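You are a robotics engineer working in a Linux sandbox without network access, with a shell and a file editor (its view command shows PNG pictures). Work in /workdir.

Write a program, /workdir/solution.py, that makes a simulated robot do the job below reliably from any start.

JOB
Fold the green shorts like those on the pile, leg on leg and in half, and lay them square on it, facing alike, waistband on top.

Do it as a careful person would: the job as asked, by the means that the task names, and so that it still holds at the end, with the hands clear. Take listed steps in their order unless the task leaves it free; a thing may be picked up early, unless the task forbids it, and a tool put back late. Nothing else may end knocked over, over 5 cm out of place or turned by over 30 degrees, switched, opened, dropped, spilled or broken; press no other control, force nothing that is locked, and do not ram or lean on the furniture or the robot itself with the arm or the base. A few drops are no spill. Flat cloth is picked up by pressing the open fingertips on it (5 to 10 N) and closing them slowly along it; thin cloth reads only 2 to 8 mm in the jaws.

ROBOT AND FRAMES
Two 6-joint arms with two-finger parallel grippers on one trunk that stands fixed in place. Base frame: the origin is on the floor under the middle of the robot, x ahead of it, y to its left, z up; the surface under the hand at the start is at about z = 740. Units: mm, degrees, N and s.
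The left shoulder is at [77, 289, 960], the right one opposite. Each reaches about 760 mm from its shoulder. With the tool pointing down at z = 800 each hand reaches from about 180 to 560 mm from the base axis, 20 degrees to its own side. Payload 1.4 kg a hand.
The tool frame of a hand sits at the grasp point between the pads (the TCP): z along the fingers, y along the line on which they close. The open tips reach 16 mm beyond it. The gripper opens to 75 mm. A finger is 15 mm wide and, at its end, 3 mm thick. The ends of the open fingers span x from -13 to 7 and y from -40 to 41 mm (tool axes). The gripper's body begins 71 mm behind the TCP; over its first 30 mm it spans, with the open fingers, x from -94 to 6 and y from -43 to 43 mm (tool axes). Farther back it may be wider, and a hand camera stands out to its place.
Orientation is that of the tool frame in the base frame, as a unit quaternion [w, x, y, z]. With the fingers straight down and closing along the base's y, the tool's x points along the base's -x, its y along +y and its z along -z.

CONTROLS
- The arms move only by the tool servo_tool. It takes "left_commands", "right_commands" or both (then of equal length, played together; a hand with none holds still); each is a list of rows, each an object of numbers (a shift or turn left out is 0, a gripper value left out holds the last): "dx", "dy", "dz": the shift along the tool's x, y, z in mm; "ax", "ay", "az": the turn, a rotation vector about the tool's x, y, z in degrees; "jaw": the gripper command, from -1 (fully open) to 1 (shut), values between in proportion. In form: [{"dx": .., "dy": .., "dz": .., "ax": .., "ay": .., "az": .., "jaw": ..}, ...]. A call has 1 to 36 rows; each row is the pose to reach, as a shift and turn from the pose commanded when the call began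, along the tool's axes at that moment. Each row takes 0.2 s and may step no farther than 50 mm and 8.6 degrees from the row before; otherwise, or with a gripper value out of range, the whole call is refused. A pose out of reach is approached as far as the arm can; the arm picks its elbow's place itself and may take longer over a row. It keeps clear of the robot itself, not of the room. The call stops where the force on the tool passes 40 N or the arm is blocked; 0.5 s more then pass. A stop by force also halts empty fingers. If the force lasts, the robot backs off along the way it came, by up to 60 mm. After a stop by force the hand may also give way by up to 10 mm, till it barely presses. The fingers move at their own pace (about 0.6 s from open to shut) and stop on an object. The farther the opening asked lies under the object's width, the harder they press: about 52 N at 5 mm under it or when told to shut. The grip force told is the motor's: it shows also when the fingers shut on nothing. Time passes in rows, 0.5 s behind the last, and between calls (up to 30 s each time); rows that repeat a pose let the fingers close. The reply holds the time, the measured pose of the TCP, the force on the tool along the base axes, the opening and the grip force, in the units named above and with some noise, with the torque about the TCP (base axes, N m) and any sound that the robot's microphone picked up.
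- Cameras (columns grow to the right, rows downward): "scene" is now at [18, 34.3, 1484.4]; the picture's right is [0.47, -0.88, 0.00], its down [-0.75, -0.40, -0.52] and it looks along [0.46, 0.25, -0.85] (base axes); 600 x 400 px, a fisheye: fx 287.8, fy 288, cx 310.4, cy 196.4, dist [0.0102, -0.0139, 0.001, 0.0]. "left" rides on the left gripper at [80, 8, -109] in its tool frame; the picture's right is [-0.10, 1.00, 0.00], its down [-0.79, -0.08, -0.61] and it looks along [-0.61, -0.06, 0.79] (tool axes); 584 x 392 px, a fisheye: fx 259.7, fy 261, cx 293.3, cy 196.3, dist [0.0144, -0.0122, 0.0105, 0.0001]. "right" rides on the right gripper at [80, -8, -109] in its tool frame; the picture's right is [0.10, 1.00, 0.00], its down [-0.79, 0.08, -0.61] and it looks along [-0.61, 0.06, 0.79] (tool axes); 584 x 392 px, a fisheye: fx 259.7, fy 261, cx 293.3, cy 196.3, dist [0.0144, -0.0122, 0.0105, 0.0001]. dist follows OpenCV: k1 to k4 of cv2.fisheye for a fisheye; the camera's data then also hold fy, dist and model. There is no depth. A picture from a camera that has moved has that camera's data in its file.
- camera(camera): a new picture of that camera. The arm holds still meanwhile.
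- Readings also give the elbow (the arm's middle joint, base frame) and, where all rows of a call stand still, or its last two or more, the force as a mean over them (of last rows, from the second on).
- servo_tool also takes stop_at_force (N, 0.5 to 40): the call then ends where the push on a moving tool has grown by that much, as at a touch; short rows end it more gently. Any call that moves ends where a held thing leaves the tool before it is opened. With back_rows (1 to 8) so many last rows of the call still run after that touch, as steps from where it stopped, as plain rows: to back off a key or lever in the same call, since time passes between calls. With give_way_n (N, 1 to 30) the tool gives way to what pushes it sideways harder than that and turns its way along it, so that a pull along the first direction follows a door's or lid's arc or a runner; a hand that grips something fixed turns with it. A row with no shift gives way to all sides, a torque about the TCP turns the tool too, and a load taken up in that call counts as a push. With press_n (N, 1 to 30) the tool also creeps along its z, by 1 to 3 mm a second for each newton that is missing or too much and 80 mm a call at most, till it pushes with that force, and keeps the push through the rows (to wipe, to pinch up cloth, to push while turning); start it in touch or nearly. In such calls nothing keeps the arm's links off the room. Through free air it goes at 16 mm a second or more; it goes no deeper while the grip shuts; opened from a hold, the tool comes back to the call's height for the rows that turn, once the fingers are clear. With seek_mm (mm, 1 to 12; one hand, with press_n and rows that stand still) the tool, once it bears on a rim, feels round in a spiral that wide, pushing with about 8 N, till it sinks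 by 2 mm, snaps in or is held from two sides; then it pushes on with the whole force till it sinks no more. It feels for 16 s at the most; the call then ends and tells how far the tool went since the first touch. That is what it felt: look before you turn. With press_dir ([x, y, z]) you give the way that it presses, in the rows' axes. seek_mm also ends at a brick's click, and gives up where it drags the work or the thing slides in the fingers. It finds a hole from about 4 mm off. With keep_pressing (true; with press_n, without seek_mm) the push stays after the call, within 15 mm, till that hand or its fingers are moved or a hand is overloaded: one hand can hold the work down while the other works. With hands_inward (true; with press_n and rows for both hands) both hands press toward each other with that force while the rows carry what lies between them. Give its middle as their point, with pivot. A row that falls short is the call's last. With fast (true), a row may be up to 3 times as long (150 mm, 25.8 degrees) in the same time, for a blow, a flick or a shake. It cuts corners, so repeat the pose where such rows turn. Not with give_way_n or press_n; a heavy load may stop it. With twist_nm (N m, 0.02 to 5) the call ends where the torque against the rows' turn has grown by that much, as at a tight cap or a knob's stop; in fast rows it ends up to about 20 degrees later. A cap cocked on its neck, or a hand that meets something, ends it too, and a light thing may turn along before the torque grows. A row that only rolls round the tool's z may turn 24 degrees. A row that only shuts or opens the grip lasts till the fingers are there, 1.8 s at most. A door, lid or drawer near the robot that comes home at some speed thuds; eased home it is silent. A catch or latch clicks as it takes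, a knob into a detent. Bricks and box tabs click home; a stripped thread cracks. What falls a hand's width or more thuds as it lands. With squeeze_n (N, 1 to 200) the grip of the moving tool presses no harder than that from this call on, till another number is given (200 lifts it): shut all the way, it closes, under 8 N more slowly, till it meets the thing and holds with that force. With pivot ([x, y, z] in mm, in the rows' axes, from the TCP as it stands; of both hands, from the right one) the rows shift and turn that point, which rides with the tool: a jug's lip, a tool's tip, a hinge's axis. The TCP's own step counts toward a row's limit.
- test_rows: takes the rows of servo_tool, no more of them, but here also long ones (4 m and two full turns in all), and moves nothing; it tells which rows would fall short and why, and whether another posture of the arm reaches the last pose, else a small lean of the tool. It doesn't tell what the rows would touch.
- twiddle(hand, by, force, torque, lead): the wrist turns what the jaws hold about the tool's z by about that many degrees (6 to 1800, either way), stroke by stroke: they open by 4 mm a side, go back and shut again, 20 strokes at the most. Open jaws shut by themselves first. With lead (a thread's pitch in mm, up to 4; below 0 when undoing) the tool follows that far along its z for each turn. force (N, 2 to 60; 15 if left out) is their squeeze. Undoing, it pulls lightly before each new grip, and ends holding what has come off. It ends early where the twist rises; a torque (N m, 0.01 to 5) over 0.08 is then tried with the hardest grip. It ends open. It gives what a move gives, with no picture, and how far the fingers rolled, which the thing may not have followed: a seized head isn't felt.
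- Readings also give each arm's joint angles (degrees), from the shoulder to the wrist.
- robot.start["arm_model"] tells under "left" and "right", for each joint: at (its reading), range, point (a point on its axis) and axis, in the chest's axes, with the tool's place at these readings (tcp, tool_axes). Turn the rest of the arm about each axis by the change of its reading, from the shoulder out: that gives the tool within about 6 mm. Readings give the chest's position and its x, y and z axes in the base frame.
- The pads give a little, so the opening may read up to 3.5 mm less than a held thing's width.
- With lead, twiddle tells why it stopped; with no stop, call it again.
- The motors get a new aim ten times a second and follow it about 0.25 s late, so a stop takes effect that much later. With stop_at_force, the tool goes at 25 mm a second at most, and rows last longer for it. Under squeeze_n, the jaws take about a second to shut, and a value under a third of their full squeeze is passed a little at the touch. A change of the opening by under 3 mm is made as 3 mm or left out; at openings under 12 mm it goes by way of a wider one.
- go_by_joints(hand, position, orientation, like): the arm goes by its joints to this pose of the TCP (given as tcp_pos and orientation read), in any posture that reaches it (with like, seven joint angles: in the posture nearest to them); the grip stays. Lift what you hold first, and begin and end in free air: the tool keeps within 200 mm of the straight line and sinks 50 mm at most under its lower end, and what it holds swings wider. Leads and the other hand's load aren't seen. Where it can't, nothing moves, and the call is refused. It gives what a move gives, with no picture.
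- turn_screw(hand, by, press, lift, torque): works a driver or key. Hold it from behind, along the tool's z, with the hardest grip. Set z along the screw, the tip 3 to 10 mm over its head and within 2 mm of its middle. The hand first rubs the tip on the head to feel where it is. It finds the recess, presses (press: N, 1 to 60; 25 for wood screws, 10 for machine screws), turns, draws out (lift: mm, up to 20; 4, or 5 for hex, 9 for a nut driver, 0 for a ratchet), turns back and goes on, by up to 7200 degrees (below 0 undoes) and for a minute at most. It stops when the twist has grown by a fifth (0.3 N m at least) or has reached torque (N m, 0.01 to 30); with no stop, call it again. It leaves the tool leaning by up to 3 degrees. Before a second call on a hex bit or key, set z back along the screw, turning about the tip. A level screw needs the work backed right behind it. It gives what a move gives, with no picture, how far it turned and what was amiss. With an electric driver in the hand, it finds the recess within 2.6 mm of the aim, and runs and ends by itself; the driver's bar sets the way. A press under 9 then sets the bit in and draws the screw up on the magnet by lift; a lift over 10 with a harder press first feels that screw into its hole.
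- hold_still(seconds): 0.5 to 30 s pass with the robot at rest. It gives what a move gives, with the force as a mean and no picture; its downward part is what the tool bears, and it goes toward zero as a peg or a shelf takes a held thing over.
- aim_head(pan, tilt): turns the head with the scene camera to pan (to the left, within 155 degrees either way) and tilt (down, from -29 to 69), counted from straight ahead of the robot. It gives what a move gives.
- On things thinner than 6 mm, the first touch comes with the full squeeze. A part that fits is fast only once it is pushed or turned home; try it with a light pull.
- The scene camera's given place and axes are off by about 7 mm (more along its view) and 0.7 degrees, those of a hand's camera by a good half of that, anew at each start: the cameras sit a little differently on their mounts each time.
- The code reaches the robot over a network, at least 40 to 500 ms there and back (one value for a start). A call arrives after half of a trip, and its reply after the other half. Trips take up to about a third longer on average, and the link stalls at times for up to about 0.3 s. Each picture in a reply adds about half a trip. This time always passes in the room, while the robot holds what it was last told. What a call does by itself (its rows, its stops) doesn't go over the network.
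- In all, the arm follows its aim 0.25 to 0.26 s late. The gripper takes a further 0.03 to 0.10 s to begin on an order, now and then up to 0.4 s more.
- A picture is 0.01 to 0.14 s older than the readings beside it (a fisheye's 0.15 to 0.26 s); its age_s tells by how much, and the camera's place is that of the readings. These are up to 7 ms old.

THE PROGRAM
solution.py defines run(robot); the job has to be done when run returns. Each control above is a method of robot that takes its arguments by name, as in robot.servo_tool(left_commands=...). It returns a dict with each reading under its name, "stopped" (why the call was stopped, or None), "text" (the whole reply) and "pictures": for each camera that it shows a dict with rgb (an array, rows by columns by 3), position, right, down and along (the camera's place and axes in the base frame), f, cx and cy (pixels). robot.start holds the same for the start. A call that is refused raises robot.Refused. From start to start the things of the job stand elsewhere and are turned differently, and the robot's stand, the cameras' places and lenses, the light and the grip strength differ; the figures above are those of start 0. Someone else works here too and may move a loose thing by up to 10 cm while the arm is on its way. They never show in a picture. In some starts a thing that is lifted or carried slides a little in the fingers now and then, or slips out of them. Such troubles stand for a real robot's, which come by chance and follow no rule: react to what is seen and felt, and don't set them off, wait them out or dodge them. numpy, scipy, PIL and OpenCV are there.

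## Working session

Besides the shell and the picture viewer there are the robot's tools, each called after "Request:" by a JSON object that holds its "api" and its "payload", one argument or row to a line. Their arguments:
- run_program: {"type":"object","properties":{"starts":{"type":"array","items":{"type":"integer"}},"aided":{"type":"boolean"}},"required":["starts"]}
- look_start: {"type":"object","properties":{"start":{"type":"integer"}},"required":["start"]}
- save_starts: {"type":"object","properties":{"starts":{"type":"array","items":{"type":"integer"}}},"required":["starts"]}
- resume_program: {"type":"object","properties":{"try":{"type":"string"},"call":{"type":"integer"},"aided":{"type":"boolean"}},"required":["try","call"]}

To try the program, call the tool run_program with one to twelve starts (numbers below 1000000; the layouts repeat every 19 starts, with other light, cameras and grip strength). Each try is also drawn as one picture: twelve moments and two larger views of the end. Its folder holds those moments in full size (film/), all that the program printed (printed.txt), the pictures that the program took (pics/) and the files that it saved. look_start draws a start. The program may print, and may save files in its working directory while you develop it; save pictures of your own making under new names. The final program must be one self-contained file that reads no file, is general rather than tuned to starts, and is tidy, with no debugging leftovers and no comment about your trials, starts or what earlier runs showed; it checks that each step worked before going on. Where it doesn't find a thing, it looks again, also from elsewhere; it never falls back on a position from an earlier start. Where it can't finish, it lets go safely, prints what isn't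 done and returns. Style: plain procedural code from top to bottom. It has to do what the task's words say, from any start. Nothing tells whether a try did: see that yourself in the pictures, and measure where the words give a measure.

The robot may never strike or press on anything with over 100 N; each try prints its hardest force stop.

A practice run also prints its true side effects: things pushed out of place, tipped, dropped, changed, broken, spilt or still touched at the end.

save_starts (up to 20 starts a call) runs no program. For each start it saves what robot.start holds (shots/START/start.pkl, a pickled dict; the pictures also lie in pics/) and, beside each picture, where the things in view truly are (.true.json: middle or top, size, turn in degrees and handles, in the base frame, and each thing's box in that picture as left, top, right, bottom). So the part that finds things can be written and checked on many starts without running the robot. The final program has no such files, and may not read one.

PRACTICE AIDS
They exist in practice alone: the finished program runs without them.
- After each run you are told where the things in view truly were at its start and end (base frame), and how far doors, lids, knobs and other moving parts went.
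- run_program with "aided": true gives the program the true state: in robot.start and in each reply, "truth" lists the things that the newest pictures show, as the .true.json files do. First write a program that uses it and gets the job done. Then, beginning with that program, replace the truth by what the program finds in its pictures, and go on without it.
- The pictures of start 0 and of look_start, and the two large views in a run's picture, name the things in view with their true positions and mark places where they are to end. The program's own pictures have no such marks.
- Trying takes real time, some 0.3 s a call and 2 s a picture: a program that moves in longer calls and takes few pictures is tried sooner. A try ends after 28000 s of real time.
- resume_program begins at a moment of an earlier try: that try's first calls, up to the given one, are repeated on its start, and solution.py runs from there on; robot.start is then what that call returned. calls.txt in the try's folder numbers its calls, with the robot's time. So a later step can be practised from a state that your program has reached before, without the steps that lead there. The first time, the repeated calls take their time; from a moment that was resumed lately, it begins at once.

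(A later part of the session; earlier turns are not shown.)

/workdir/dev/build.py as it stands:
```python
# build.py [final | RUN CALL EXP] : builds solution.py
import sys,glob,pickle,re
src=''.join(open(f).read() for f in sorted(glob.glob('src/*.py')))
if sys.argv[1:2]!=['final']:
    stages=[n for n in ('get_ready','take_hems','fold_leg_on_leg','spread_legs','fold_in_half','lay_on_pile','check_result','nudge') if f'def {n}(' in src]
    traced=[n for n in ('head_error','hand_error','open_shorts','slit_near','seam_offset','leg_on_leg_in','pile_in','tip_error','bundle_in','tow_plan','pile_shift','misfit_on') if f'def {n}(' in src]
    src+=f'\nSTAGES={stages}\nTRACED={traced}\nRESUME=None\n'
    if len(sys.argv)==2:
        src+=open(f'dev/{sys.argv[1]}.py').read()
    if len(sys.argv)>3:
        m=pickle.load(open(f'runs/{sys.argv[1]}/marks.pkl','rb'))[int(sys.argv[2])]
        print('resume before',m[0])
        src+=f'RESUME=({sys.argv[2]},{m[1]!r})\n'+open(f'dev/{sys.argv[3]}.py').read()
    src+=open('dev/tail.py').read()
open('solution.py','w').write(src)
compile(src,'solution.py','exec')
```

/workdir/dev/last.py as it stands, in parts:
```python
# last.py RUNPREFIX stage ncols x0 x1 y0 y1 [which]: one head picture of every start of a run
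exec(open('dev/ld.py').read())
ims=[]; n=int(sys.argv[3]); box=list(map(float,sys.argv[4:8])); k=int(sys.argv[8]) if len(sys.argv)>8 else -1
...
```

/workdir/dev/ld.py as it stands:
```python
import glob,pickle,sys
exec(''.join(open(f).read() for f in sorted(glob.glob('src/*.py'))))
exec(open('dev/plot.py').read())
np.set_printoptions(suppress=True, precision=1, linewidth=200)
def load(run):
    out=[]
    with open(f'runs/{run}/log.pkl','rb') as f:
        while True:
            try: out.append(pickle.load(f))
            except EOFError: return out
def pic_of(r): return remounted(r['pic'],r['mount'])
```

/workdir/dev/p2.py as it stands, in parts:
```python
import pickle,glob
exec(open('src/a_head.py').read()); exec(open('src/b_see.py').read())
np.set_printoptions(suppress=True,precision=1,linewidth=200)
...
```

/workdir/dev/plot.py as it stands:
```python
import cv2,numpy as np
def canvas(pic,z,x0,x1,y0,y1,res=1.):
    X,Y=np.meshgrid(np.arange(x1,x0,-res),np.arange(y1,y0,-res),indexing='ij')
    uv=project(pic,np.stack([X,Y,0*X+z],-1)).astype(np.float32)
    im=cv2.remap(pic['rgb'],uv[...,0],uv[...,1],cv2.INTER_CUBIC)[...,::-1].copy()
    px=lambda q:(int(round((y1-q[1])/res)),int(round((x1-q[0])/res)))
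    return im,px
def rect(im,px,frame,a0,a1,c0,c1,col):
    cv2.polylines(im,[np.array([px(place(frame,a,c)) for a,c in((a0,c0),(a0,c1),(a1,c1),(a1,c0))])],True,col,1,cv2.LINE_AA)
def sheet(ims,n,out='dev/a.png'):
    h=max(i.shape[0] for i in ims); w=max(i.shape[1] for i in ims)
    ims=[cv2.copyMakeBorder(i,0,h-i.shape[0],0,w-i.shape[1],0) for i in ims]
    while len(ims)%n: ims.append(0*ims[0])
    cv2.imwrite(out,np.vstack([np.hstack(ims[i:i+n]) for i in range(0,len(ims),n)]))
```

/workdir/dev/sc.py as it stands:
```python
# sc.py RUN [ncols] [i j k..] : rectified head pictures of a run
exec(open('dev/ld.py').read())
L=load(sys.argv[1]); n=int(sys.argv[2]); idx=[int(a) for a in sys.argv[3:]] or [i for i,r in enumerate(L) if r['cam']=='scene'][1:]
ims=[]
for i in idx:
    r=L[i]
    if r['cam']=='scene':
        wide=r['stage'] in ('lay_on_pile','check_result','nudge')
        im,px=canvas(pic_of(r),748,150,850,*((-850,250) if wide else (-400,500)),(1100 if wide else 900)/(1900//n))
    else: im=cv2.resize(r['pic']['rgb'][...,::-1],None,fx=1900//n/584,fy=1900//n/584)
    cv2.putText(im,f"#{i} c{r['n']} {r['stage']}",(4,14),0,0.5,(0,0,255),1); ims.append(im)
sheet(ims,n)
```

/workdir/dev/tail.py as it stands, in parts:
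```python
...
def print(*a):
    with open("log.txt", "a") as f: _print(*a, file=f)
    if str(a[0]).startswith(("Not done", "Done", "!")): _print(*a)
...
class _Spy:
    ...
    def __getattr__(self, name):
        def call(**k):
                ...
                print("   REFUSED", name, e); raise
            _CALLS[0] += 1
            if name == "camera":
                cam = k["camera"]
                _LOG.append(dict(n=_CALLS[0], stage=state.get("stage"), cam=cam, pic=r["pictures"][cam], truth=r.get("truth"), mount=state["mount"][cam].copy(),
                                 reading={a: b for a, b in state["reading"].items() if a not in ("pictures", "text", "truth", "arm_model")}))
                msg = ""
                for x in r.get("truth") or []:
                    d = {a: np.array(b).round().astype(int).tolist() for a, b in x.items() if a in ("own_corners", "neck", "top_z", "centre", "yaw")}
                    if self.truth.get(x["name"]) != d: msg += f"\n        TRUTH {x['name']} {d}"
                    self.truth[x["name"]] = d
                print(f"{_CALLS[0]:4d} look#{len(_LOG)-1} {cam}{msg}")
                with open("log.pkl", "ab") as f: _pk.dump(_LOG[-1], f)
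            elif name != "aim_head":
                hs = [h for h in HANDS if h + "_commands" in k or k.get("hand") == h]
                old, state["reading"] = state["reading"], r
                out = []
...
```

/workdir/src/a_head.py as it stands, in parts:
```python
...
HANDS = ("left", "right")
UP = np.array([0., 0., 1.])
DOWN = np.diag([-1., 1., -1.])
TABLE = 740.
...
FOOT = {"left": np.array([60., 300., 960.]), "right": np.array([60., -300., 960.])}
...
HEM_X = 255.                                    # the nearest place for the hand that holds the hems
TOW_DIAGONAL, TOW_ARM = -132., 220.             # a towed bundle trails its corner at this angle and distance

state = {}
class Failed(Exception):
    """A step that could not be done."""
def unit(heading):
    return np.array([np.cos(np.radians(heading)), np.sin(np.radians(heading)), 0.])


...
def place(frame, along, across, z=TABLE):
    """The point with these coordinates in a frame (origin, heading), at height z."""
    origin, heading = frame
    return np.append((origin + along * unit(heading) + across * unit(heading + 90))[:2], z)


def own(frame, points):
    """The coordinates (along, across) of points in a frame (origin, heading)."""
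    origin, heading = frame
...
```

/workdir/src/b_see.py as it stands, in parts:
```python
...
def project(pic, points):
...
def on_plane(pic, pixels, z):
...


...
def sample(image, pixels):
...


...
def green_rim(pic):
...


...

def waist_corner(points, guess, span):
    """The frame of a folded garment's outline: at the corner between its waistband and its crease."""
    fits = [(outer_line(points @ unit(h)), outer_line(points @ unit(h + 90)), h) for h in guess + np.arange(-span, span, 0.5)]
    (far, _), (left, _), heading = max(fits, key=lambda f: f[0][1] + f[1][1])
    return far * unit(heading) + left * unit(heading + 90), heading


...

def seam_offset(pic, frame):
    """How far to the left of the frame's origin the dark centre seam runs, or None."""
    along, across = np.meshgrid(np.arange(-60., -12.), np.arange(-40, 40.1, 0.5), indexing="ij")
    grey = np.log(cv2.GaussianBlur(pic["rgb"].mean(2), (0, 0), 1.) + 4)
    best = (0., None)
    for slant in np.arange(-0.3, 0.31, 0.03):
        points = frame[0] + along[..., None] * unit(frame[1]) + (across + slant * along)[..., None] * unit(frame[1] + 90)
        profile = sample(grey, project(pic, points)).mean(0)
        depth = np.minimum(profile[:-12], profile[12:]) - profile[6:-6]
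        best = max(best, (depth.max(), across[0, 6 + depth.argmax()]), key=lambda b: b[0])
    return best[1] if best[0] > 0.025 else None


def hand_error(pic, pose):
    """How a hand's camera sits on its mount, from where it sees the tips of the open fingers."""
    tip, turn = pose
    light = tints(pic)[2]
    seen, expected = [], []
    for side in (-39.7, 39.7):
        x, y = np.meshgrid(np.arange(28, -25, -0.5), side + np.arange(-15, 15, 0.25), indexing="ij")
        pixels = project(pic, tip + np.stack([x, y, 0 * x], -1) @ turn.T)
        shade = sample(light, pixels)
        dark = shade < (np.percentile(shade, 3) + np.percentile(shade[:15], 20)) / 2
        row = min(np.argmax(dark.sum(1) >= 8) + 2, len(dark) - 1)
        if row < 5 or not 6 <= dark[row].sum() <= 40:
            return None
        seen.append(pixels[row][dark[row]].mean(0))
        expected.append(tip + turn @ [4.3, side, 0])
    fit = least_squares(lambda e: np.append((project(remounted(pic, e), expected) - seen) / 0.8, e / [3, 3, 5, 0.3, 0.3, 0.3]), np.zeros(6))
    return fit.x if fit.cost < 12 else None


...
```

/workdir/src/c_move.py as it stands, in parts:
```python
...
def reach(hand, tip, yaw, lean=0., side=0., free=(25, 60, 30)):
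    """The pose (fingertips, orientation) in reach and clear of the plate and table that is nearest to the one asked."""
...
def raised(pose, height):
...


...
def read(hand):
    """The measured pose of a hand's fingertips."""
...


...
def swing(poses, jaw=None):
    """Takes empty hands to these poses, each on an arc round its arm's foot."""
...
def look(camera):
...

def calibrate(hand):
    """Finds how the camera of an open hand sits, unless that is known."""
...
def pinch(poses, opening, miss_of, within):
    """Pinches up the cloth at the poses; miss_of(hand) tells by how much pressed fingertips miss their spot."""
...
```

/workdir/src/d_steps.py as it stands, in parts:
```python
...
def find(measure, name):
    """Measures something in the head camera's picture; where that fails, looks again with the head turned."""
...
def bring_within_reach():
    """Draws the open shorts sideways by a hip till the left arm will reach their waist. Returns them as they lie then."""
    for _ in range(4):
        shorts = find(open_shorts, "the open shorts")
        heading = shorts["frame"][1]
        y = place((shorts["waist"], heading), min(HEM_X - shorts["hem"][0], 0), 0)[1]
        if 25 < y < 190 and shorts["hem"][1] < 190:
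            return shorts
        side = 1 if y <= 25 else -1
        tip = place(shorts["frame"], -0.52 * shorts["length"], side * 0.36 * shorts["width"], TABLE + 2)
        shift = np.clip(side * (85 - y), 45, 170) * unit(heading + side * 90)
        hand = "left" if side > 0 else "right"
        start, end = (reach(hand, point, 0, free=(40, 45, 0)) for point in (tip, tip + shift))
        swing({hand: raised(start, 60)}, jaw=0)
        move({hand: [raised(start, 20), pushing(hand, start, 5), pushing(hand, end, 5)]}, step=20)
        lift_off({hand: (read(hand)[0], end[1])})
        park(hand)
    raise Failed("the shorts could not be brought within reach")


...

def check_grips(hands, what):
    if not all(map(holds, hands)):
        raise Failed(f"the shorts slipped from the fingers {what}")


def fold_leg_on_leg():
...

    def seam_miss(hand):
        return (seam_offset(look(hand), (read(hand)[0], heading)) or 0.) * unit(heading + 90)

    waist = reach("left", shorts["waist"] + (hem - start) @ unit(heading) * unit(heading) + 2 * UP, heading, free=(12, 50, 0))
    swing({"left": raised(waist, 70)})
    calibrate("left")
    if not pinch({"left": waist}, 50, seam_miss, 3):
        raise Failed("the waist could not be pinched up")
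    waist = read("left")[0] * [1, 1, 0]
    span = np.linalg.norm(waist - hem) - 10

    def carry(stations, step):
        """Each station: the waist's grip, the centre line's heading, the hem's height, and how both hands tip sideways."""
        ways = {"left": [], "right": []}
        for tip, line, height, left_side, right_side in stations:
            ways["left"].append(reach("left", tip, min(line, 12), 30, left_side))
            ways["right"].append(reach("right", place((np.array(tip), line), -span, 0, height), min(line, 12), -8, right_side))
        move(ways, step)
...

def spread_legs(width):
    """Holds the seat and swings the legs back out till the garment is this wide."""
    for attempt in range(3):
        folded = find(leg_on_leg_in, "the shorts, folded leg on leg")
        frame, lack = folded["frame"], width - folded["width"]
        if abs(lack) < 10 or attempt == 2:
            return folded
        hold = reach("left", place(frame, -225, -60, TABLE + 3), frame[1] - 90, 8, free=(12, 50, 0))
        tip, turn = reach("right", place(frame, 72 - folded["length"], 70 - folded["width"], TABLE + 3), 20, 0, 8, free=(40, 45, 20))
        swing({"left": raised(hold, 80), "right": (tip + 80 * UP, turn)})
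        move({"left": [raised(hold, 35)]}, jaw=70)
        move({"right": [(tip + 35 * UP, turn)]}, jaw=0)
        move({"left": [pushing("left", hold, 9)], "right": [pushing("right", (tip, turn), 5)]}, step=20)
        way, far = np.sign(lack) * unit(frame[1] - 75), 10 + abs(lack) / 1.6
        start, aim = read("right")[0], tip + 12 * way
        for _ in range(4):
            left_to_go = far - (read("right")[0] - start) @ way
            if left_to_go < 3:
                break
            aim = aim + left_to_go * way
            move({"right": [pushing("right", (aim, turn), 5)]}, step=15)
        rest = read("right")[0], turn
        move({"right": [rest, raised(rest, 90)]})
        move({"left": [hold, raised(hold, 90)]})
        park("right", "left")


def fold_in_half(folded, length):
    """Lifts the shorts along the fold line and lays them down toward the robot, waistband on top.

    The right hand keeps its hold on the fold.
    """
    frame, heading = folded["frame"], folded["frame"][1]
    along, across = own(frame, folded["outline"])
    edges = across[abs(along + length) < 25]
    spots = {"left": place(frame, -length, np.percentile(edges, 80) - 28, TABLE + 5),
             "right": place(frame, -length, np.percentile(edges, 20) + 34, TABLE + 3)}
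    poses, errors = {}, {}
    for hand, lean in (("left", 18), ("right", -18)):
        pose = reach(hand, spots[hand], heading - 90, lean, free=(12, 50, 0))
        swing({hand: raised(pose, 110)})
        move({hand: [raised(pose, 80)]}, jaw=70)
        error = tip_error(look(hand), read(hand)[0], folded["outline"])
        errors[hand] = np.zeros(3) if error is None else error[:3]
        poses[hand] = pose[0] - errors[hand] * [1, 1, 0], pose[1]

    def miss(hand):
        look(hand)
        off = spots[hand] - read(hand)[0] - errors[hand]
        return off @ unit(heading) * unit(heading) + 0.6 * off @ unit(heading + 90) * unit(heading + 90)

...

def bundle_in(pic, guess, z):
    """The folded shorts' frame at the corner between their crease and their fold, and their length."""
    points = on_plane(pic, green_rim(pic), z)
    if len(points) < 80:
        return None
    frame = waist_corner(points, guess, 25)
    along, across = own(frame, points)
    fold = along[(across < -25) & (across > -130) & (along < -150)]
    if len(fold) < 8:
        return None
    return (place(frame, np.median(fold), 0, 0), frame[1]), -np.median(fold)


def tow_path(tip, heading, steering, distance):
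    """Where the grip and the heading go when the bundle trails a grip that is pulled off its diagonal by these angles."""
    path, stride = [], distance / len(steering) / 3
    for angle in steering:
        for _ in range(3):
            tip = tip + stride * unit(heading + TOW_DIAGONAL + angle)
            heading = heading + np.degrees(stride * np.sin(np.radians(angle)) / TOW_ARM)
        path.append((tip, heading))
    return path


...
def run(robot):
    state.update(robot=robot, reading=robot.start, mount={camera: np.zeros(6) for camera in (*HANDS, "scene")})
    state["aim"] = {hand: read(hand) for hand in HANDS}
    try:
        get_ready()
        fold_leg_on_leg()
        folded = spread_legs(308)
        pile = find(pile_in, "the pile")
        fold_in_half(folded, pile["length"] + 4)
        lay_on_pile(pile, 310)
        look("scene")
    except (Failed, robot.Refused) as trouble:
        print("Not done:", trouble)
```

```bash
cd /workdir && cat > dev/t.py <<'E'
exec(open('dev/ld.py').read())
ims=[]
for d in sorted(glob.glob('runs/042*')):
    L=load(d[5:])
    ls=[r for r in L if r['cam']=='left']
    r=ls[0]; r=dict(r,mount=ls[1]['mount'])
    state['reading']=r['reading']; tip,R=read('left')
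    im,px=canvas(pic_of(r),746,tip[0]-200,tip[0]+110,tip[1]-160,tip[1]+160,0.5)
    im=np.clip(im*(200/np.percentile(im,90)),0,255).astype(np.uint8)
    cv2.circle(im,px(tip),4,(0,0,255),1)
    for t in r['truth'] or []:
        if 'neck' in t: cv2.circle(im,px(t['neck']),4,(0,255,255),1); print(d,tip,t['neck'],t['own_corners'])
    cv2.putText(im,d[5:],(4,14),0,0.5,(0,0,255),1); ims.append(im)
sheet(ims,3)
E
python3 dev/t.py
```

```text
runs/042_start0 [630.1  70.7 813.5] [687.0, 64.0, 742.0] [[192.0, 341.0, 744.0], [163.0, -147.0, 744.0], [656.0, -131.0, 745.0], [677.0, 255.0, 751.0]]
runs/042_start1 [631.3  65.1 820.9] [689.0, 62.0, 742.0] [[172.0, 288.0, 744.0], [182.0, -197.0, 743.0], [671.0, -131.0, 745.0], [664.0, 255.0, 750.0]]
runs/042_start13 [634.9 143.7 820.2] [687.0, 148.0, 742.0] [[161.0, 358.0, 747.0], [192.0, -126.0, 744.0], [680.0, -51.0, 745.0], [651.0, 337.0, 753.0]]
runs/042_start2 [631.4  41.6 817.2] [681.0, 53.0, 742.0] [[137.0, 209.0, 745.0], [217.0, -266.0, 751.0], [695.0, -146.0, 745.0], [626.0, 236.0, 753.0]]
runs/042_start5 [623.   59.  809.3] [664.0, 62.0, 742.0] [[129.0, 254.0, 744.0], [171.0, -221.0, 744.0], [658.0, -137.0, 745.0], [622.0, 252.0, 750.0]]
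runs/042_start8 [650.2 127.1 824.5] [697.0, 125.0, 742.0] [[199.0, 401.0, 743.0], [173.0, -93.0, 743.0], [666.0, -71.0, 745.0], [687.0, 321.0, 750.0]]
```

View /workdir/dev/a.png

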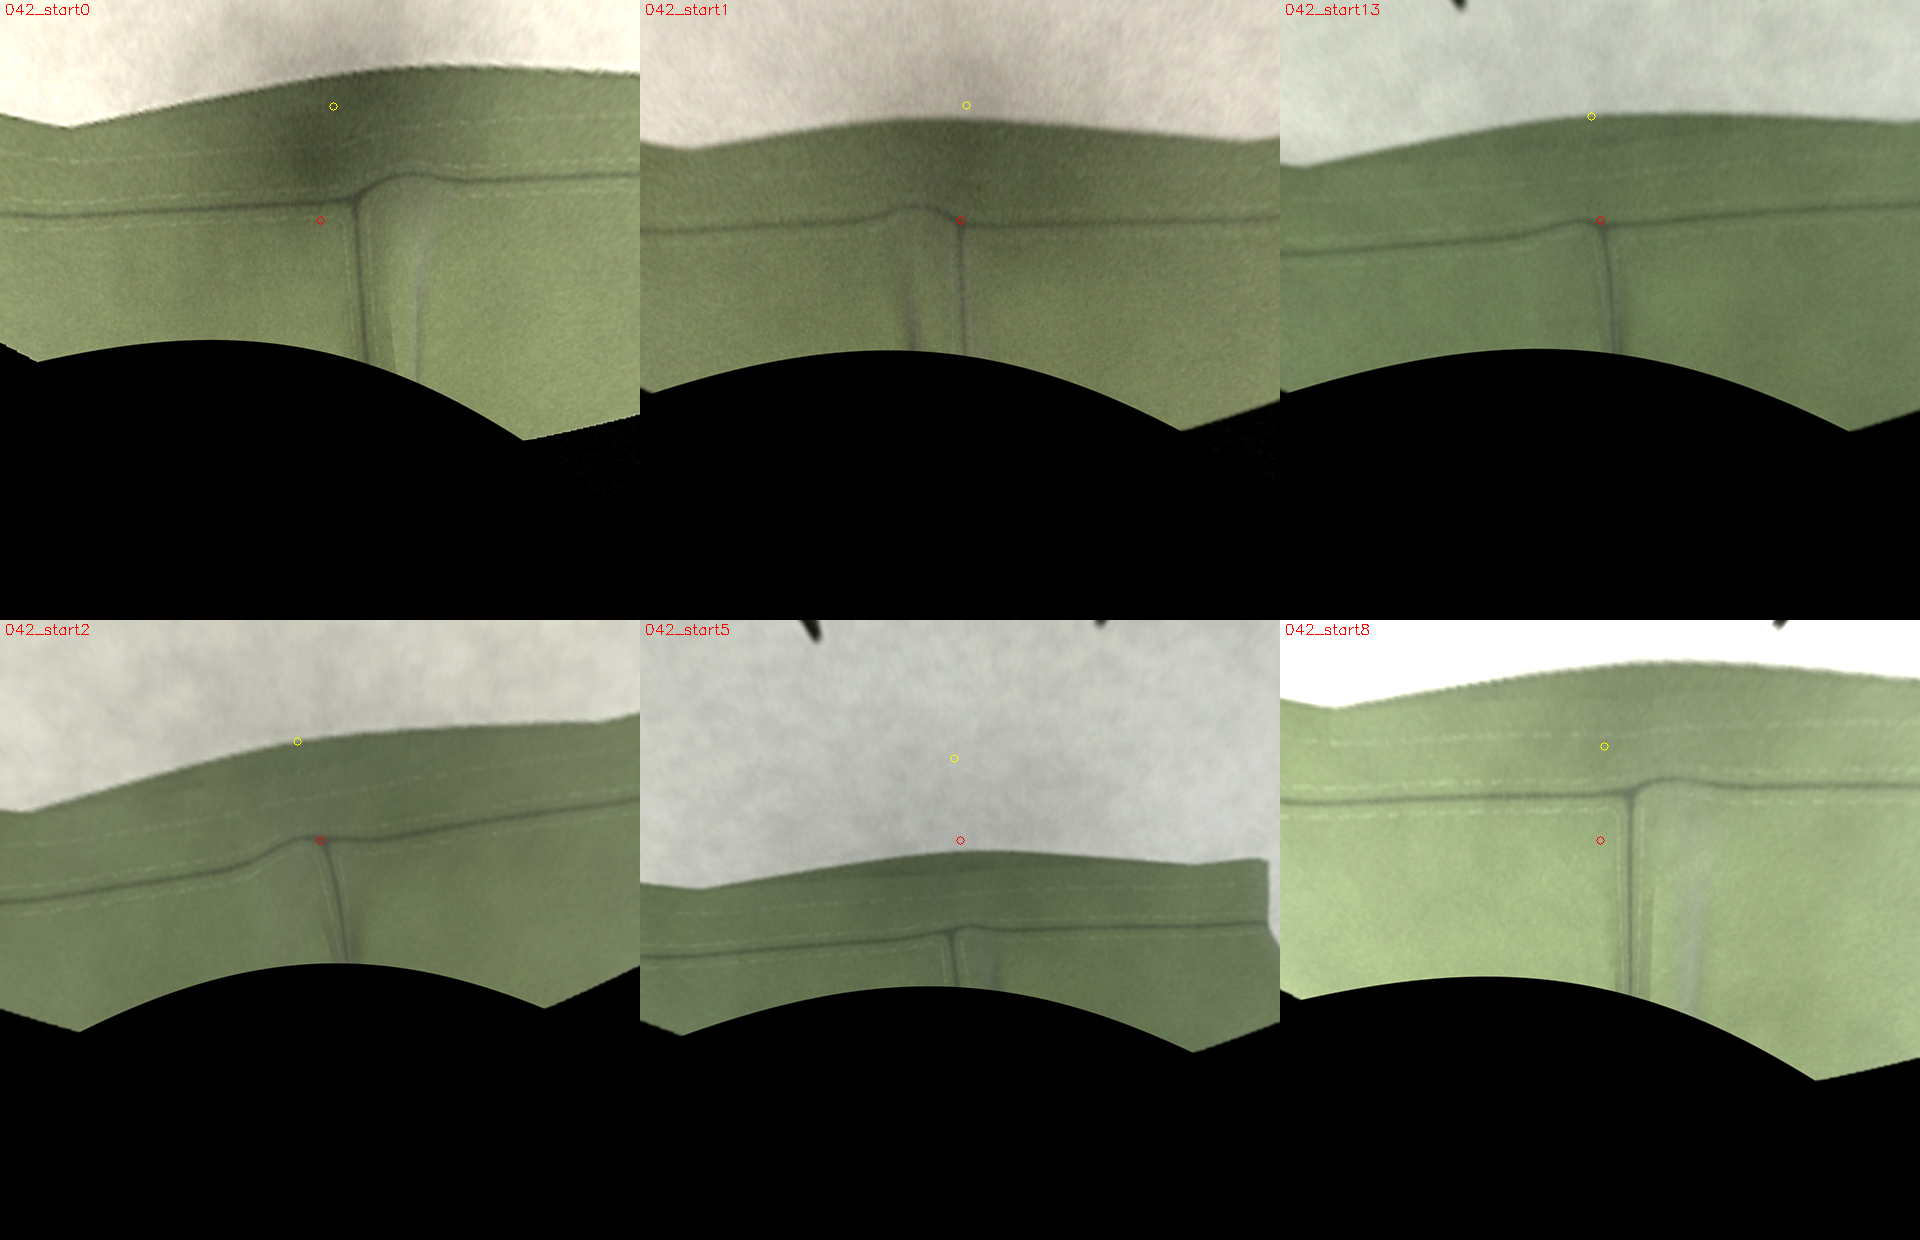

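```bash
cd /workdir && python3 - <<'E'
import re
s=open('src/b_see.py').read()
a=s.index('def seam_offset'); b=s.index('def hand_error')
s=s[:a]+'''def seam_offset(pic, frame, stretch, span):
    """How far to the left of a frame's origin a thin dark seam runs, over this stretch along it, or None."""
    along, across = np.meshgrid(np.arange(*stretch), np.arange(-span, span, 0.5), indexing="ij")
    grey = np.log(cv2.GaussianBlur(pic["rgb"].mean(2), (0, 0), 0.7) + 4)
    best = (0., None)
    for slant in np.arange(-0.3, 0.31, 0.02):
        points = frame[0] + along[..., None] * unit(frame[1]) + (across + slant * along)[..., None] * unit(frame[1] + 90)
        profile = sample(grey, project(pic, points)).mean(0)
        depth = np.minimum(profile[:-10], profile[10:]) - profile[5:-5]
        best = max(best, (depth.max(), across[0, 5 + depth.argmax()]), key=lambda b: b[0])
    print(best)
    return best[1] if best[0] > 0.025 else None


def centre_seam(pic, frame):
    """How far to the left of a frame's origin the centre seam meets the waistband, or None."""
    band = seam_offset(pic, (frame[0], frame[1] - 90), (-60, 60), 60)
    return None if band is None else seam_offset(pic, (frame[0] + band * unit(frame[1]), frame[1]), (-24, -5), 35)


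'''+s[b:]
open('src/b_see.py','w').write(s)
E
cat > dev/t.py <<'E'
exec(open('dev/ld.py').read())
ims=[]
for d in sorted(glob.glob('runs/042*')+glob.glob('runs/035*')):
    L=load(d[5:])
    ls=[r for r in L if r['cam']=='left']
    if len(ls)<2: continue
    r=ls[0]; r=dict(r,mount=ls[1]['mount'])
    state['reading']=r['reading']; tip,R=read('left')
    h=Rotation.from_matrix(R @ DOWN).as_euler("ZYX", degrees=True)[0]
    print(d,centre_seam(pic_of(r),(np.append(tip[:2],746),h)))
E
python3 dev/t.py
```

```text
(np.float32(0.0061297417), np.float64(-57.5))
runs/035_start0 None
(np.float32(0.005264282), np.float64(-48.0))
runs/035_start8 None
(np.float32(0.075454235), np.float64(9.5))
(np.float32(0.15302515), np.float64(-16.5))
runs/042_start0 -16.5
(np.float32(0.035072327), np.float64(-1.0))
(np.float32(0.11667919), np.float64(0.5))
runs/042_start1 0.5
(np.float32(0.06166029), np.float64(-3.0))
(np.float32(0.115588665), np.float64(-0.5))
runs/042_start13 -0.5
(np.float32(0.040930748), np.float64(0.5))
(np.float32(0.122713566), np.float64(-1.5))
runs/042_start2 -1.5
(np.float32(0.07371426), np.float64(-46.5))
(np.float32(0.15322495), np.float64(8.0))
runs/042_start5 8.0
(np.float32(0.04832697), np.float64(24.5))
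(np.float32(0.12446785), np.float64(-13.5))
runs/042_start8 -13.5
```

```bash
cd /workdir && python3 - <<'E'
s=open('src/b_see.py').read()
s=s.replace('''        depth = np.minimum(profile[:-10], profile[10:]) - profile[5:-5]
        best = max(best, (depth.max(), across[0, 5 + depth.argmax()]), key=lambda b: b[0])
''','''        depth = np.minimum(profile[:-14], profile[14:]) - profile[7:-7]
        best = max(best, (depth.max(), across[0, 7 + depth.argmax()]), key=lambda b: b[0])
''').replace("best[0] > 0.025","best[0] > 0.02")
open('src/b_see.py','w').write(s)
E
python3 dev/t.py; sed -i '/^    print(best)$/d' src/b_see.py; cat runs/035_start8/printed.txt | cut -c1-250 | sed -n '/fold_in_half/,$p'
```

```text
(np.float32(0.006612301), np.float64(-51.5))
runs/035_start0 None
(np.float32(0.00638628), np.float64(-51.5))
runs/035_start8 None
(np.float32(0.08393526), np.float64(9.5))
(np.float32(0.17037725), np.float64(-17.0))
runs/042_start0 -17.0
(np.float32(0.046187878), np.float64(-1.0))
(np.float32(0.15241385), np.float64(0.0))
runs/042_start1 0.0
(np.float32(0.08446312), np.float64(-3.0))
(np.float32(0.13306952), np.float64(-0.5))
runs/042_start13 -0.5
(np.float32(0.06232643), np.float64(0.0))
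(np.float32(0.13143301), np.float64(-2.0))
runs/042_start2 -2.0
(np.float32(0.101419926), np.float64(-46.5))
(np.float32(0.15812778), np.float64(8.0))
runs/042_start5 8.0
(np.float32(0.06912327), np.float64(25.0))
(np.float32(0.13474703), np.float64(-13.5))
runs/042_start8 -13.5
===== fold_in_half after call 80
  81 go_by t=127.4 [3s] L [416 218 860] [-71  18   1] F=[ 0 -1  1] M=0.01 w=70.4 g=0  
  82 servo t=128.4 [1s] L [414 219 830] [-71  18   1] F=[0 0 1] M=0.05 w=70.4 g=0  
  83 look#16 left
      tip_error [-2.7, 0.8, 3.1, 0.2, 2.5, -2.1]
  84 go_by t=131.3 [3s] R [472  46 852] [-70 -18   1] F=[-5 -2  0] M=-0.02 w=0.0 g=24  
  85 servo t=132.8 [2s] R [473  45 826] [-71 -18   0] F=[1 1 0] M=0.00 w=70.4 g=0  
  86 look#17 right
      tip_error [-3.4, -7.7, -2.5, -3.7, 3.2, -0.8]
  87 servo t=134.8 [3s] L [420 219 777] [-71  18   1] F=[1 1 2] M=-0.01 w=70.4 g=0 | R [476  55 773] [-71 -18   0] F=[-5 -2  0] M=-0.01 w=70.4 g=0  
  88 servo t=136.9 [13s] L [410 220 747] [-71  17  -1] F=[-2  0 10] M=-0.31 w=70.0 g=0 | R [476  51 749] [-71 -17   0] F=[-1 -2 13] M=-0.31 w=70.0 g=0  
  89 servo t=138.0 [9s] L [410 219 746] [-70  17   1] F=[-1  0 13] M=-0.38 w=70.0 g=0 | R [475  53 749] [-70 -17   2] F=[ 1 -1 13] M=-0.33 w=70.0 g=0  
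  90 servo t=139.1 [8s] L [410 219 746] [-71  17   3] F=[ 0  0 13] M=0.05 w=70.0 g=0 | R [475  52 748] [-70 -17   3] F=[ 0  0 14] M=-0.15 w=70.0 g=0  
  91 look#18 left
        TRUTH green shorts {'centre': [489, 145, 747], 'top_z': 769, 'own_corners': [[295, 155, 741], [307, -89, 743], [705, 136, 754], [736, 174, 748]], 'neck': [670, 326, 760]}
  92 look#19 right
  93 servo t=141.6 [17s] L [409 218 771] [-70  17   4] F=[ 0  1 -2] M=-0.01 w=70.4 g=0 | R [469  51 764] [-71 -18   2] F=[ 3  2 -1] M=0.00 w=70.4 g=0  
  94 servo t=142.8 [7s] L [423 217 774] [-71  18   5] F=[0 0 0] M=0.01 w=70.4 g=0 | R [474  56 770] [-71 -18   3] F=[-1  0 -1] M=0.00 w=70.4 g=0  
  95 servo t=144.8 [24s] L [412 218 745] [-70  17   3] F=[-1  0 11] M=0.02 w=70.4 g=0 | R [474  51 747] [-71 -16   3] F=[-5 -3 13] M=-0.19 w=70.4 g=0  
  96 look#20 left
        TRUTH green shorts {'centre': [489, 145, 747], 'top_z': 768, 'own_corners': [[295, 155, 741], [306, -90, 742], [706, 137, 754], [736, 175, 748]], 'neck': [669, 327, 760]}
  97 look#21 right
  98 servo t=147.3 [20s] L [417 218 770] [-70  17   4] F=[-1  0 -1] M=-0.04 w=70.4 g=0 | R [473  53 762] [-72 -18   2] F=[ 2  1 -1] M=0.05 w=70.4 g=0  
  99 servo t=148.6 [11s] L [427 217 772] [-71  18   5] F=[0 1 0] M=0.03 w=70.4 g=0 | R [478  59 769] [-71 -18   4] F=[-4 -2  0] M=0.00 w=70.4 g=0  
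 100 servo t=150.6 [11s] L [418 217 745] [-70  17   3] F=[-1  1 12] M=-0.00 w=70.4 g=0 | R [479  53 747] [-71 -16   3] F=[-4 -3 12] M=-0.23 w=70.4 g=0  
 101 servo t=151.7 [6s] L [418 217 745] [-70  17   3] F=[ 0  0 13] M=-0.02 w=70.4 g=0 | R [477  54 749] [-71 -18   4] F=[ 2  1 14] M=0.53 w=70.4 g=0  
 102 servo t=152.7 [7s] L [418 217 745] [-70  16   3] F=[ 0  0 13] M=0.02 w=70.4 g=0 | R [478  54 748] [-72 -18   3] F=[-4 -3 12] M=-0.14 w=70.4 g=0  
 103 look#22 left
        TRUTH green shorts {'centre': [489, 145, 747], 'top_z': 768, 'own_corners': [[295, 155, 742], [306, -89, 742], [706, 137, 754], [736, 175, 748]], 'neck': [670, 327, 760]}
 104 look#23 right
        TRUTH green shorts {'centre': [489, 145, 747], 'top_z': 768, 'own_corners': [[295, 155, 742], [306, -89, 742], [706, 136, 754], [736, 175, 748]], 'neck': [670, 327, 760]}
 105 servo t=156.6 [27s] L [426 218 746] [-70  17   5] F=[-1  0 12] M=-0.05 w=8.0 g=41 | R [481  56 748] [-71 -18   4] F=[-1  0 11] M=0.07 w=4.4 g=53  
 106 servo t=157.8 [12s] L [428 216 749] [-71  17   5] F=[-1  0  6] M=-0.00 w=8.0 g=42 | R [482  60 752] [-71 -19   4] F=[-1 -1  3] M=0.06 w=4.4 g=52  
 107 servo t=161.8 [30s] L [ 560  149 1034] [-72  12  32] F=[ 1 -1 -2] M=0.18 w=7.6 g=42 | R [ 619  -21 1052] [-72   5  44] F=[-1 -1 -1] M=0.12 w=4.0 g=51  
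 108 servo t=167.1 [35s] L [260  41 777] [-72  17   9] F=[1 0 0] M=-0.11 w=7.2 g=41 | R [ 314 -120  774] [-72  -4  12] F=[0 0 1] M=-0.06 w=4.0 g=52  
 109 servo t=168.4 [9s] L [257  43 774] [-72  17   9] F=[ 1 -1  1] M=-0.03 w=36.4 g=0  
 110 servo t=170.1 [9s] L [225  53 853] [-72  15   7] F=[ 0  0 -2] M=-0.02 w=36.4 g=0  
 111 go_by t=172.7 [14s] L [ 89 592 999] [75  1  1] F=[1 0 0] M=-0.05 w=36.4 g=0  
===== lay_on_pile after call 111
 112 look#24 scene
        TRUTH green shorts {'centre': [390, 26, 755], 'top_z': 796, 'own_corners': [[427, 96, 741], [478, -140, 742], [528, -52, 747], [562, 64, 749]], 'neck': [504, 136, 771]}
      bundle_in [[[225.0, 65.4, 0.0], 22.5], 304.6]
      plan from [[313.3, -120.2, 0.0], 22.5, [319.3, -598.9, 0.0], 9.5] dist 680 end [[319.6, -599.7, 0.0], 9.8]
 113 servo t=176.4 [20s] R [ 471 -225  833] [-27   0  25] F=[-2  1 -1] M=-0.00 w=4.0 g=51  
 114 look#25 scene
        TRUTH green shorts {'centre': [426, -62, 762], 'top_z': 855, 'own_corners': [[408, 18, 741], [599, -137, 742], [584, -38, 750], [535, 76, 749]], 'neck': [446, 94, 771]}
      bundle_in [[[287.6, -156.3, 0.0], 70.0], 305.8]
      plan from [[470.6, -224.7, 0.0], 70.0, [305.7, -591.2, 0.0], 9.5] dist 494 end [[306.0, -592.0, 0.0], 9.8]
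 115 servo t=179.6 [18s] R [ 533 -353  831] [-23   0  25] F=[0 1 0] M=0.02 w=4.0 g=51  
 116 look#26 scene
        TRUTH green shorts {'centre': [477, -181, 761], 'top_z': 853, 'own_corners': [[448, -100, 741], [655, -240, 742], [635, -156, 747], [567, -26, 749]], 'neck': [489, -30, 766]}
        TRUTH radio {'centre': [837, -601, 836], 'yaw': -98}
      bundle_in [[[347.8, -301.0, 0.0], 77.6], 318.3]
      plan from [[533.0, -353.4, 0.0], 77.6, [295.7, -589.5, 0.0], 9.5] dist 357 end [[296.0, -590.6, 0.0], 9.9]
 117 servo t=182.6 [16s] R [ 505 -444  827] [-29  -1  25] F=[-4  2 -1] M=0.05 w=4.0 g=50  
 118 look#27 scene
        TRUTH green shorts {'centre': [484, -253, 762], 'top_z': 849, 'own_corners': [[467, -165, 741], [646, -342, 742], [644, -263, 746], [594, -106, 749]], 'neck': [525, -110, 764]}
        TRUTH radio volume knob {'centre': [779, -646, 796]}
        TRUTH radio tuning knob {'centre': [772, -692, 796]}
      bundle_in None
 120 look#28 scene
      bundle_in None
 122 look#29 scene
      bundle_in None
 124 look#30 scene
        TRUTH green shorts {'centre': [484, -253, 762], 'top_z': 849, 'own_corners': [[467, -165, 741], [646, -342, 742], [644, -263, 746], [594, -106, 749]], 'neck': [525, -111, 764]}
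      bundle_in None
Not done: the folded shorts could not be made out
```

```bash
cd /workdir && python3 dev/sc.py 035_start8 3 15 24 25 26 27 28
```

```text
(no output)
```

View /workdir/dev/a.png

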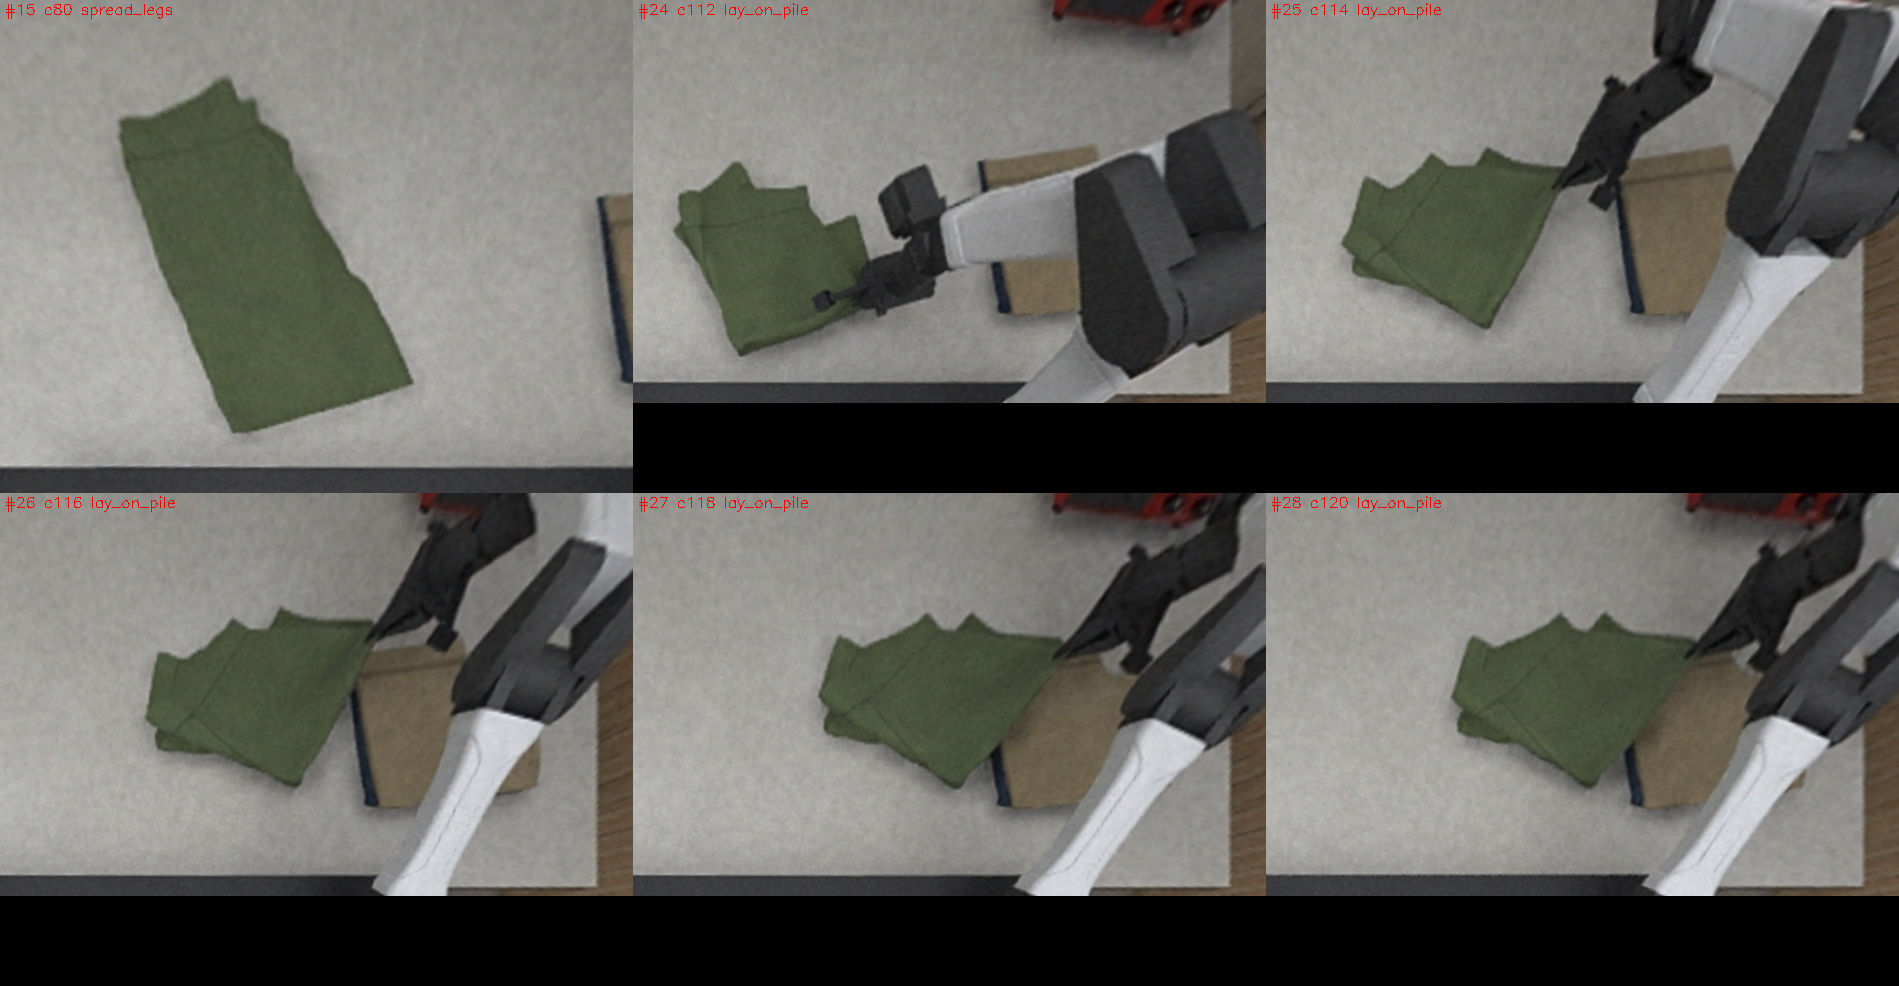

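```bash
cd /workdir && python3 - <<'E'
s=open('src/d_steps.py').read()

# waist
a=s.index('    def seam_miss(hand):'); b=s.index('    waist = read("left")[0] * [1, 1, 0]\n')
s=s[:a].rstrip('\n')+'''
    take_waist(shorts["waist"] + (hem - start) @ unit(heading) * unit(heading), heading)
'''+s[b:]
s=s.replace('''def check_grips(''','''def take_waist(spot, heading):
    """Pinches up the centre seam with the left hand, where it meets the waistband."""
    spot = spot - max(np.linalg.norm((spot - FOOT["left"])[:2]) - LEFT_REACH, 0) * unit(heading) + 2 * UP
    swing({"left": raised(reach("left", spot, heading, free=(12, 50, 0)), 60)})
    calibrate("left")
    below = place((read("left")[0], heading), 0, 0, TABLE + 6)
    seam = centre_seam(look("left"), (below, heading))
    if seam is not None:
        spot = place((spot, heading), 0, seam + own((spot, heading), below)[1], spot[2])
    pose = reach("left", spot, heading, free=(12, 50, 0))
    if not pinch({"left": pose}, 50, lambda hand: -own((spot, heading), read(hand)[0])[1] * unit(heading + 90), 4):
        raise Failed("the waist could not be pinched up")


def check_grips(''')
s=s.replace('''        y = place((shorts["waist"], heading), min(HEM_X - shorts["hem"][0], 0), 0)[1]
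        if 25 < y < 190 and shorts["hem"][1] < 190:
            return shorts
        side = 1 if y <= 25 else -1
''','''        waist = place((shorts["waist"], heading), min(HEM_X - shorts["hem"][0], 0), 0)
        y = waist[1]
        if np.linalg.norm((waist - FOOT["left"])[:2]) < LEFT_REACH + 10 and max(y, shorts["hem"][1]) < 190:
            return shorts
        side = 1 if y < 85 else -1
''')

# no spreading
a=s.index('def spread_legs'); b=s.index('def fold_in_half')
s=s[:a]+s[b:]
s=s.replace('''def fold_in_half(folded, length):''','''def fold_in_half(folded, length, width):''')
s=s.replace('''    spots = {"left": place(frame, -length, np.percentile(edges, 80) - 28, TABLE + 5),
             "right": place(frame, -length, np.percentile(edges, 20) + 34, TABLE + 3)}
''','''    slant = np.clip((width - folded["width"]) / (2 * (folded["length"] - length)), 0, 0.05)
    spots = {hand: place(frame, -length + slant * (c + 130), c, TABLE + 4)
             for hand, c in zip(HANDS, (np.percentile(edges, 80) - 28, np.percentile(edges, 20) + 34))}
''')
s=s.replace('''    def miss(hand):
        look(hand)
''','''    def miss(hand):
''')
a=s.index('def bundle_in'); b=s.index('def tow_path')
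s=s[:a]+'''def bundle_in(pic, guess, z):
    """The towed shorts' frame at the corner between their crease and their fold, and their length."""
    points = on_plane(pic, green_rim(pic), z)
    points = points[np.linalg.norm((points - read("right")[0])[:, :2], axis=1) > 110]
    if len(points) < 60:
        return None
    corner, heading = corner_of(points, guess + 90, 25)
    along, across = own((corner, heading - 90), points)
    waist = along[(across < -15) & (across > -150) & (along > 150)]
    return ((corner, heading - 90), np.median(waist)) if len(waist) > 8 else None


'''+s[b:]
s=s.replace('waist_corner(','corner_of(')
s=s.replace('''        folded = spread_legs(308)
        pile = find(pile_in, "the pile")
        fold_in_half(folded, pile["length"] + 4)
''','''        folded = find(leg_on_leg_in, "the shorts, folded leg on leg")
        pile = find(pile_in, "the pile")
        fold_in_half(folded, pile["length"], 308)
''')
open('src/d_steps.py','w').write(s)
s=open('src/b_see.py').read()
s=s.replace('''def waist_corner(points, guess, span):
    """The frame of a folded garment's outline: at the corner between its waistband and its crease."""''','''def corner_of(points, guess, span):
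    """The frame at the square corner of an outline whose edges face about this heading and to the left of it."""''')
open('src/b_see.py','w').write(s)
s=open('src/a_head.py').read()
s=s.replace('TOW_DIAGONAL, TOW_ARM =','LEFT_REACH = 618.                               # how far from its foot the left hand can press\nTOW_DIAGONAL, TOW_ARM =')
open('src/a_head.py','w').write(s)
E
sed -i "s/'seam_offset'/'centre_seam'/" dev/build.py; python3 dev/build.py
```

```text
(no output)
```

Request:
{"api": "run_program", "payload": {
  "starts": [1,2,8,13],
  "aided": true
}}

```text
start 1: the program ran to its end; ended at 162 s after 100 calls; force stops 0; side effects: none; picture: runs/043_start1/film.png
truly, at the start (base frame, mm): green shorts middle [528.0, -65.0, 743.0], its own corners (two of the hem, then the upper outer ends) [[272.0, 237.0, 746.0], [309.0, -396.0, 747.0], [781.0, -249.0, 747.0], [757.0, 143.0, 751.0]], the middle of its top edge [770.0, -51.0, 742.0], 100% lying open; folded beige shorts middle [385.0, -619.0, 764.0], turned -82.0 degrees; folded blue shorts middle [379.0, -616.0, 748.0], turned -84.0 degrees
truly, at the end (base frame, mm): green shorts middle [353.0, -611.0, 781.0], its own corners (two of the hem, then the upper outer ends) [[428.0, -739.0, 783.0], [421.0, -752.0, 774.0], [516.0, -689.0, 790.0], [523.0, -666.0, 778.0]], the middle of its top edge [521.0, -495.0, 792.0], 31% lying open; folded beige shorts middle [385.0, -619.0, 764.0], turned -82.0 degrees; folded blue shorts middle [379.0, -616.0, 748.0], turned -84.0 degrees
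truly, parts that move: radio volume knob turns from 0 (shut) to 270 (open) degrees: 0 at the start, 0 to 0 on the way, 0 at the end; radio tuning knob turns from 0 (shut) to 270 (open) degrees: 0 at the start, 0 to 0 on the way, 0 at the end

start 2: the program ran to its end; ended at 172 s after 98 calls; force stops 0; side effects: none; picture: runs/043_start2/film.png
truly, at the start (base frame, mm): green shorts middle [458.0, 16.0, 743.0], its own corners (two of the hem, then the upper outer ends) [[170.0, 288.0, 746.0], [277.0, -337.0, 746.0], [729.0, -139.0, 747.0], [663.0, 248.0, 751.0]], the middle of its top edge [697.0, 56.0, 742.0], 100% lying open
truly, at the end (base frame, mm): green shorts middle [395.0, -638.0, 781.0], its own corners (two of the hem, then the upper outer ends) [[472.0, -777.0, 784.0], [437.0, -817.0, 770.0], [544.0, -724.0, 782.0], [543.0, -687.0, 772.0]], the middle of its top edge [564.0, -540.0, 794.0], 33% lying open; folded beige shorts middle [407.0, -654.0, 764.0], turned -92.0 degrees; folded blue shorts middle [399.0, -652.0, 748.0], turned -95.0 degrees
truly, parts that move: radio volume knob turns from 0 (shut) to 270 (open) degrees: 0 at the start, 0 to 0 on the way, 0 at the end; radio tuning knob turns from 0 (shut) to 270 (open) degrees: 0 at the start, 0 to 0 on the way, 0 at the end

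start 8: the program ran to its end; ended at 172 s after 97 calls; force stops 0; side effects: none; picture: runs/043_start8/film.png
truly, at the start (base frame, mm): green shorts middle [532.0, 133.0, 743.0], its own corners (two of the hem, then the upper outer ends) [[308.0, 460.0, 746.0], [281.0, -173.0, 746.0], [765.0, -75.0, 747.0], [781.0, 317.0, 751.0]], the middle of its top edge [774.0, 123.0, 742.0], 100% lying open
truly, at the end (base frame, mm): green shorts middle [416.0, -518.0, 782.0], its own corners (two of the hem, then the upper outer ends) [[507.0, -657.0, 786.0], [484.0, -678.0, 773.0], [577.0, -576.0, 787.0], [573.0, -554.0, 774.0]], the middle of its top edge [564.0, -382.0, 787.0], 31% lying open; folded beige shorts middle [448.0, -530.0, 764.0], turned -81.0 degrees; folded blue shorts middle [442.0, -526.0, 748.0], turned -83.0 degrees
truly, parts that move: radio volume knob turns from 0 (shut) to 270 (open) degrees: 0 at the start, 0 to 0 on the way, 0 at the end; radio tuning knob turns from 0 (shut) to 270 (open) degrees: 0 at the start, 0 to 0 on the way, 0 at the end

start 13: the program ran to its end; ended at 150 s after 96 calls; force stops 0; side effects: none; picture: runs/043_start13/film.png
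truly, at the start (base frame, mm): green shorts middle [456.0, 137.0, 743.0], its own corners (two of the hem, then the upper outer ends) [[204.0, 443.0, 746.0], [233.0, -190.0, 746.0], [706.0, -50.0, 747.0], [688.0, 342.0, 751.0]], the middle of its top edge [698.0, 148.0, 742.0], 100% lying open
truly, at the end (base frame, mm): green shorts middle [352.0, -475.0, 782.0], its own corners (two of the hem, then the upper outer ends) [[371.0, -623.0, 791.0], [350.0, -644.0, 774.0], [473.0, -604.0, 779.0], [487.0, -554.0, 772.0]], the middle of its top edge [547.0, -430.0, 787.0], 32% lying open; folded beige shorts middle [364.0, -491.0, 764.0], turned -112.0 degrees; folded blue shorts middle [370.0, -477.0, 748.0], turned -115.0 degrees
truly, parts that move: radio volume knob turns from 0 (shut) to 270 (open) degrees: 0 at the start, 0 to 0 on the way, 0 at the end; radio tuning knob turns from 0 (shut) to 270 (open) degrees: 0 at the start, 0 to 0 on the way, 0 at the end
```

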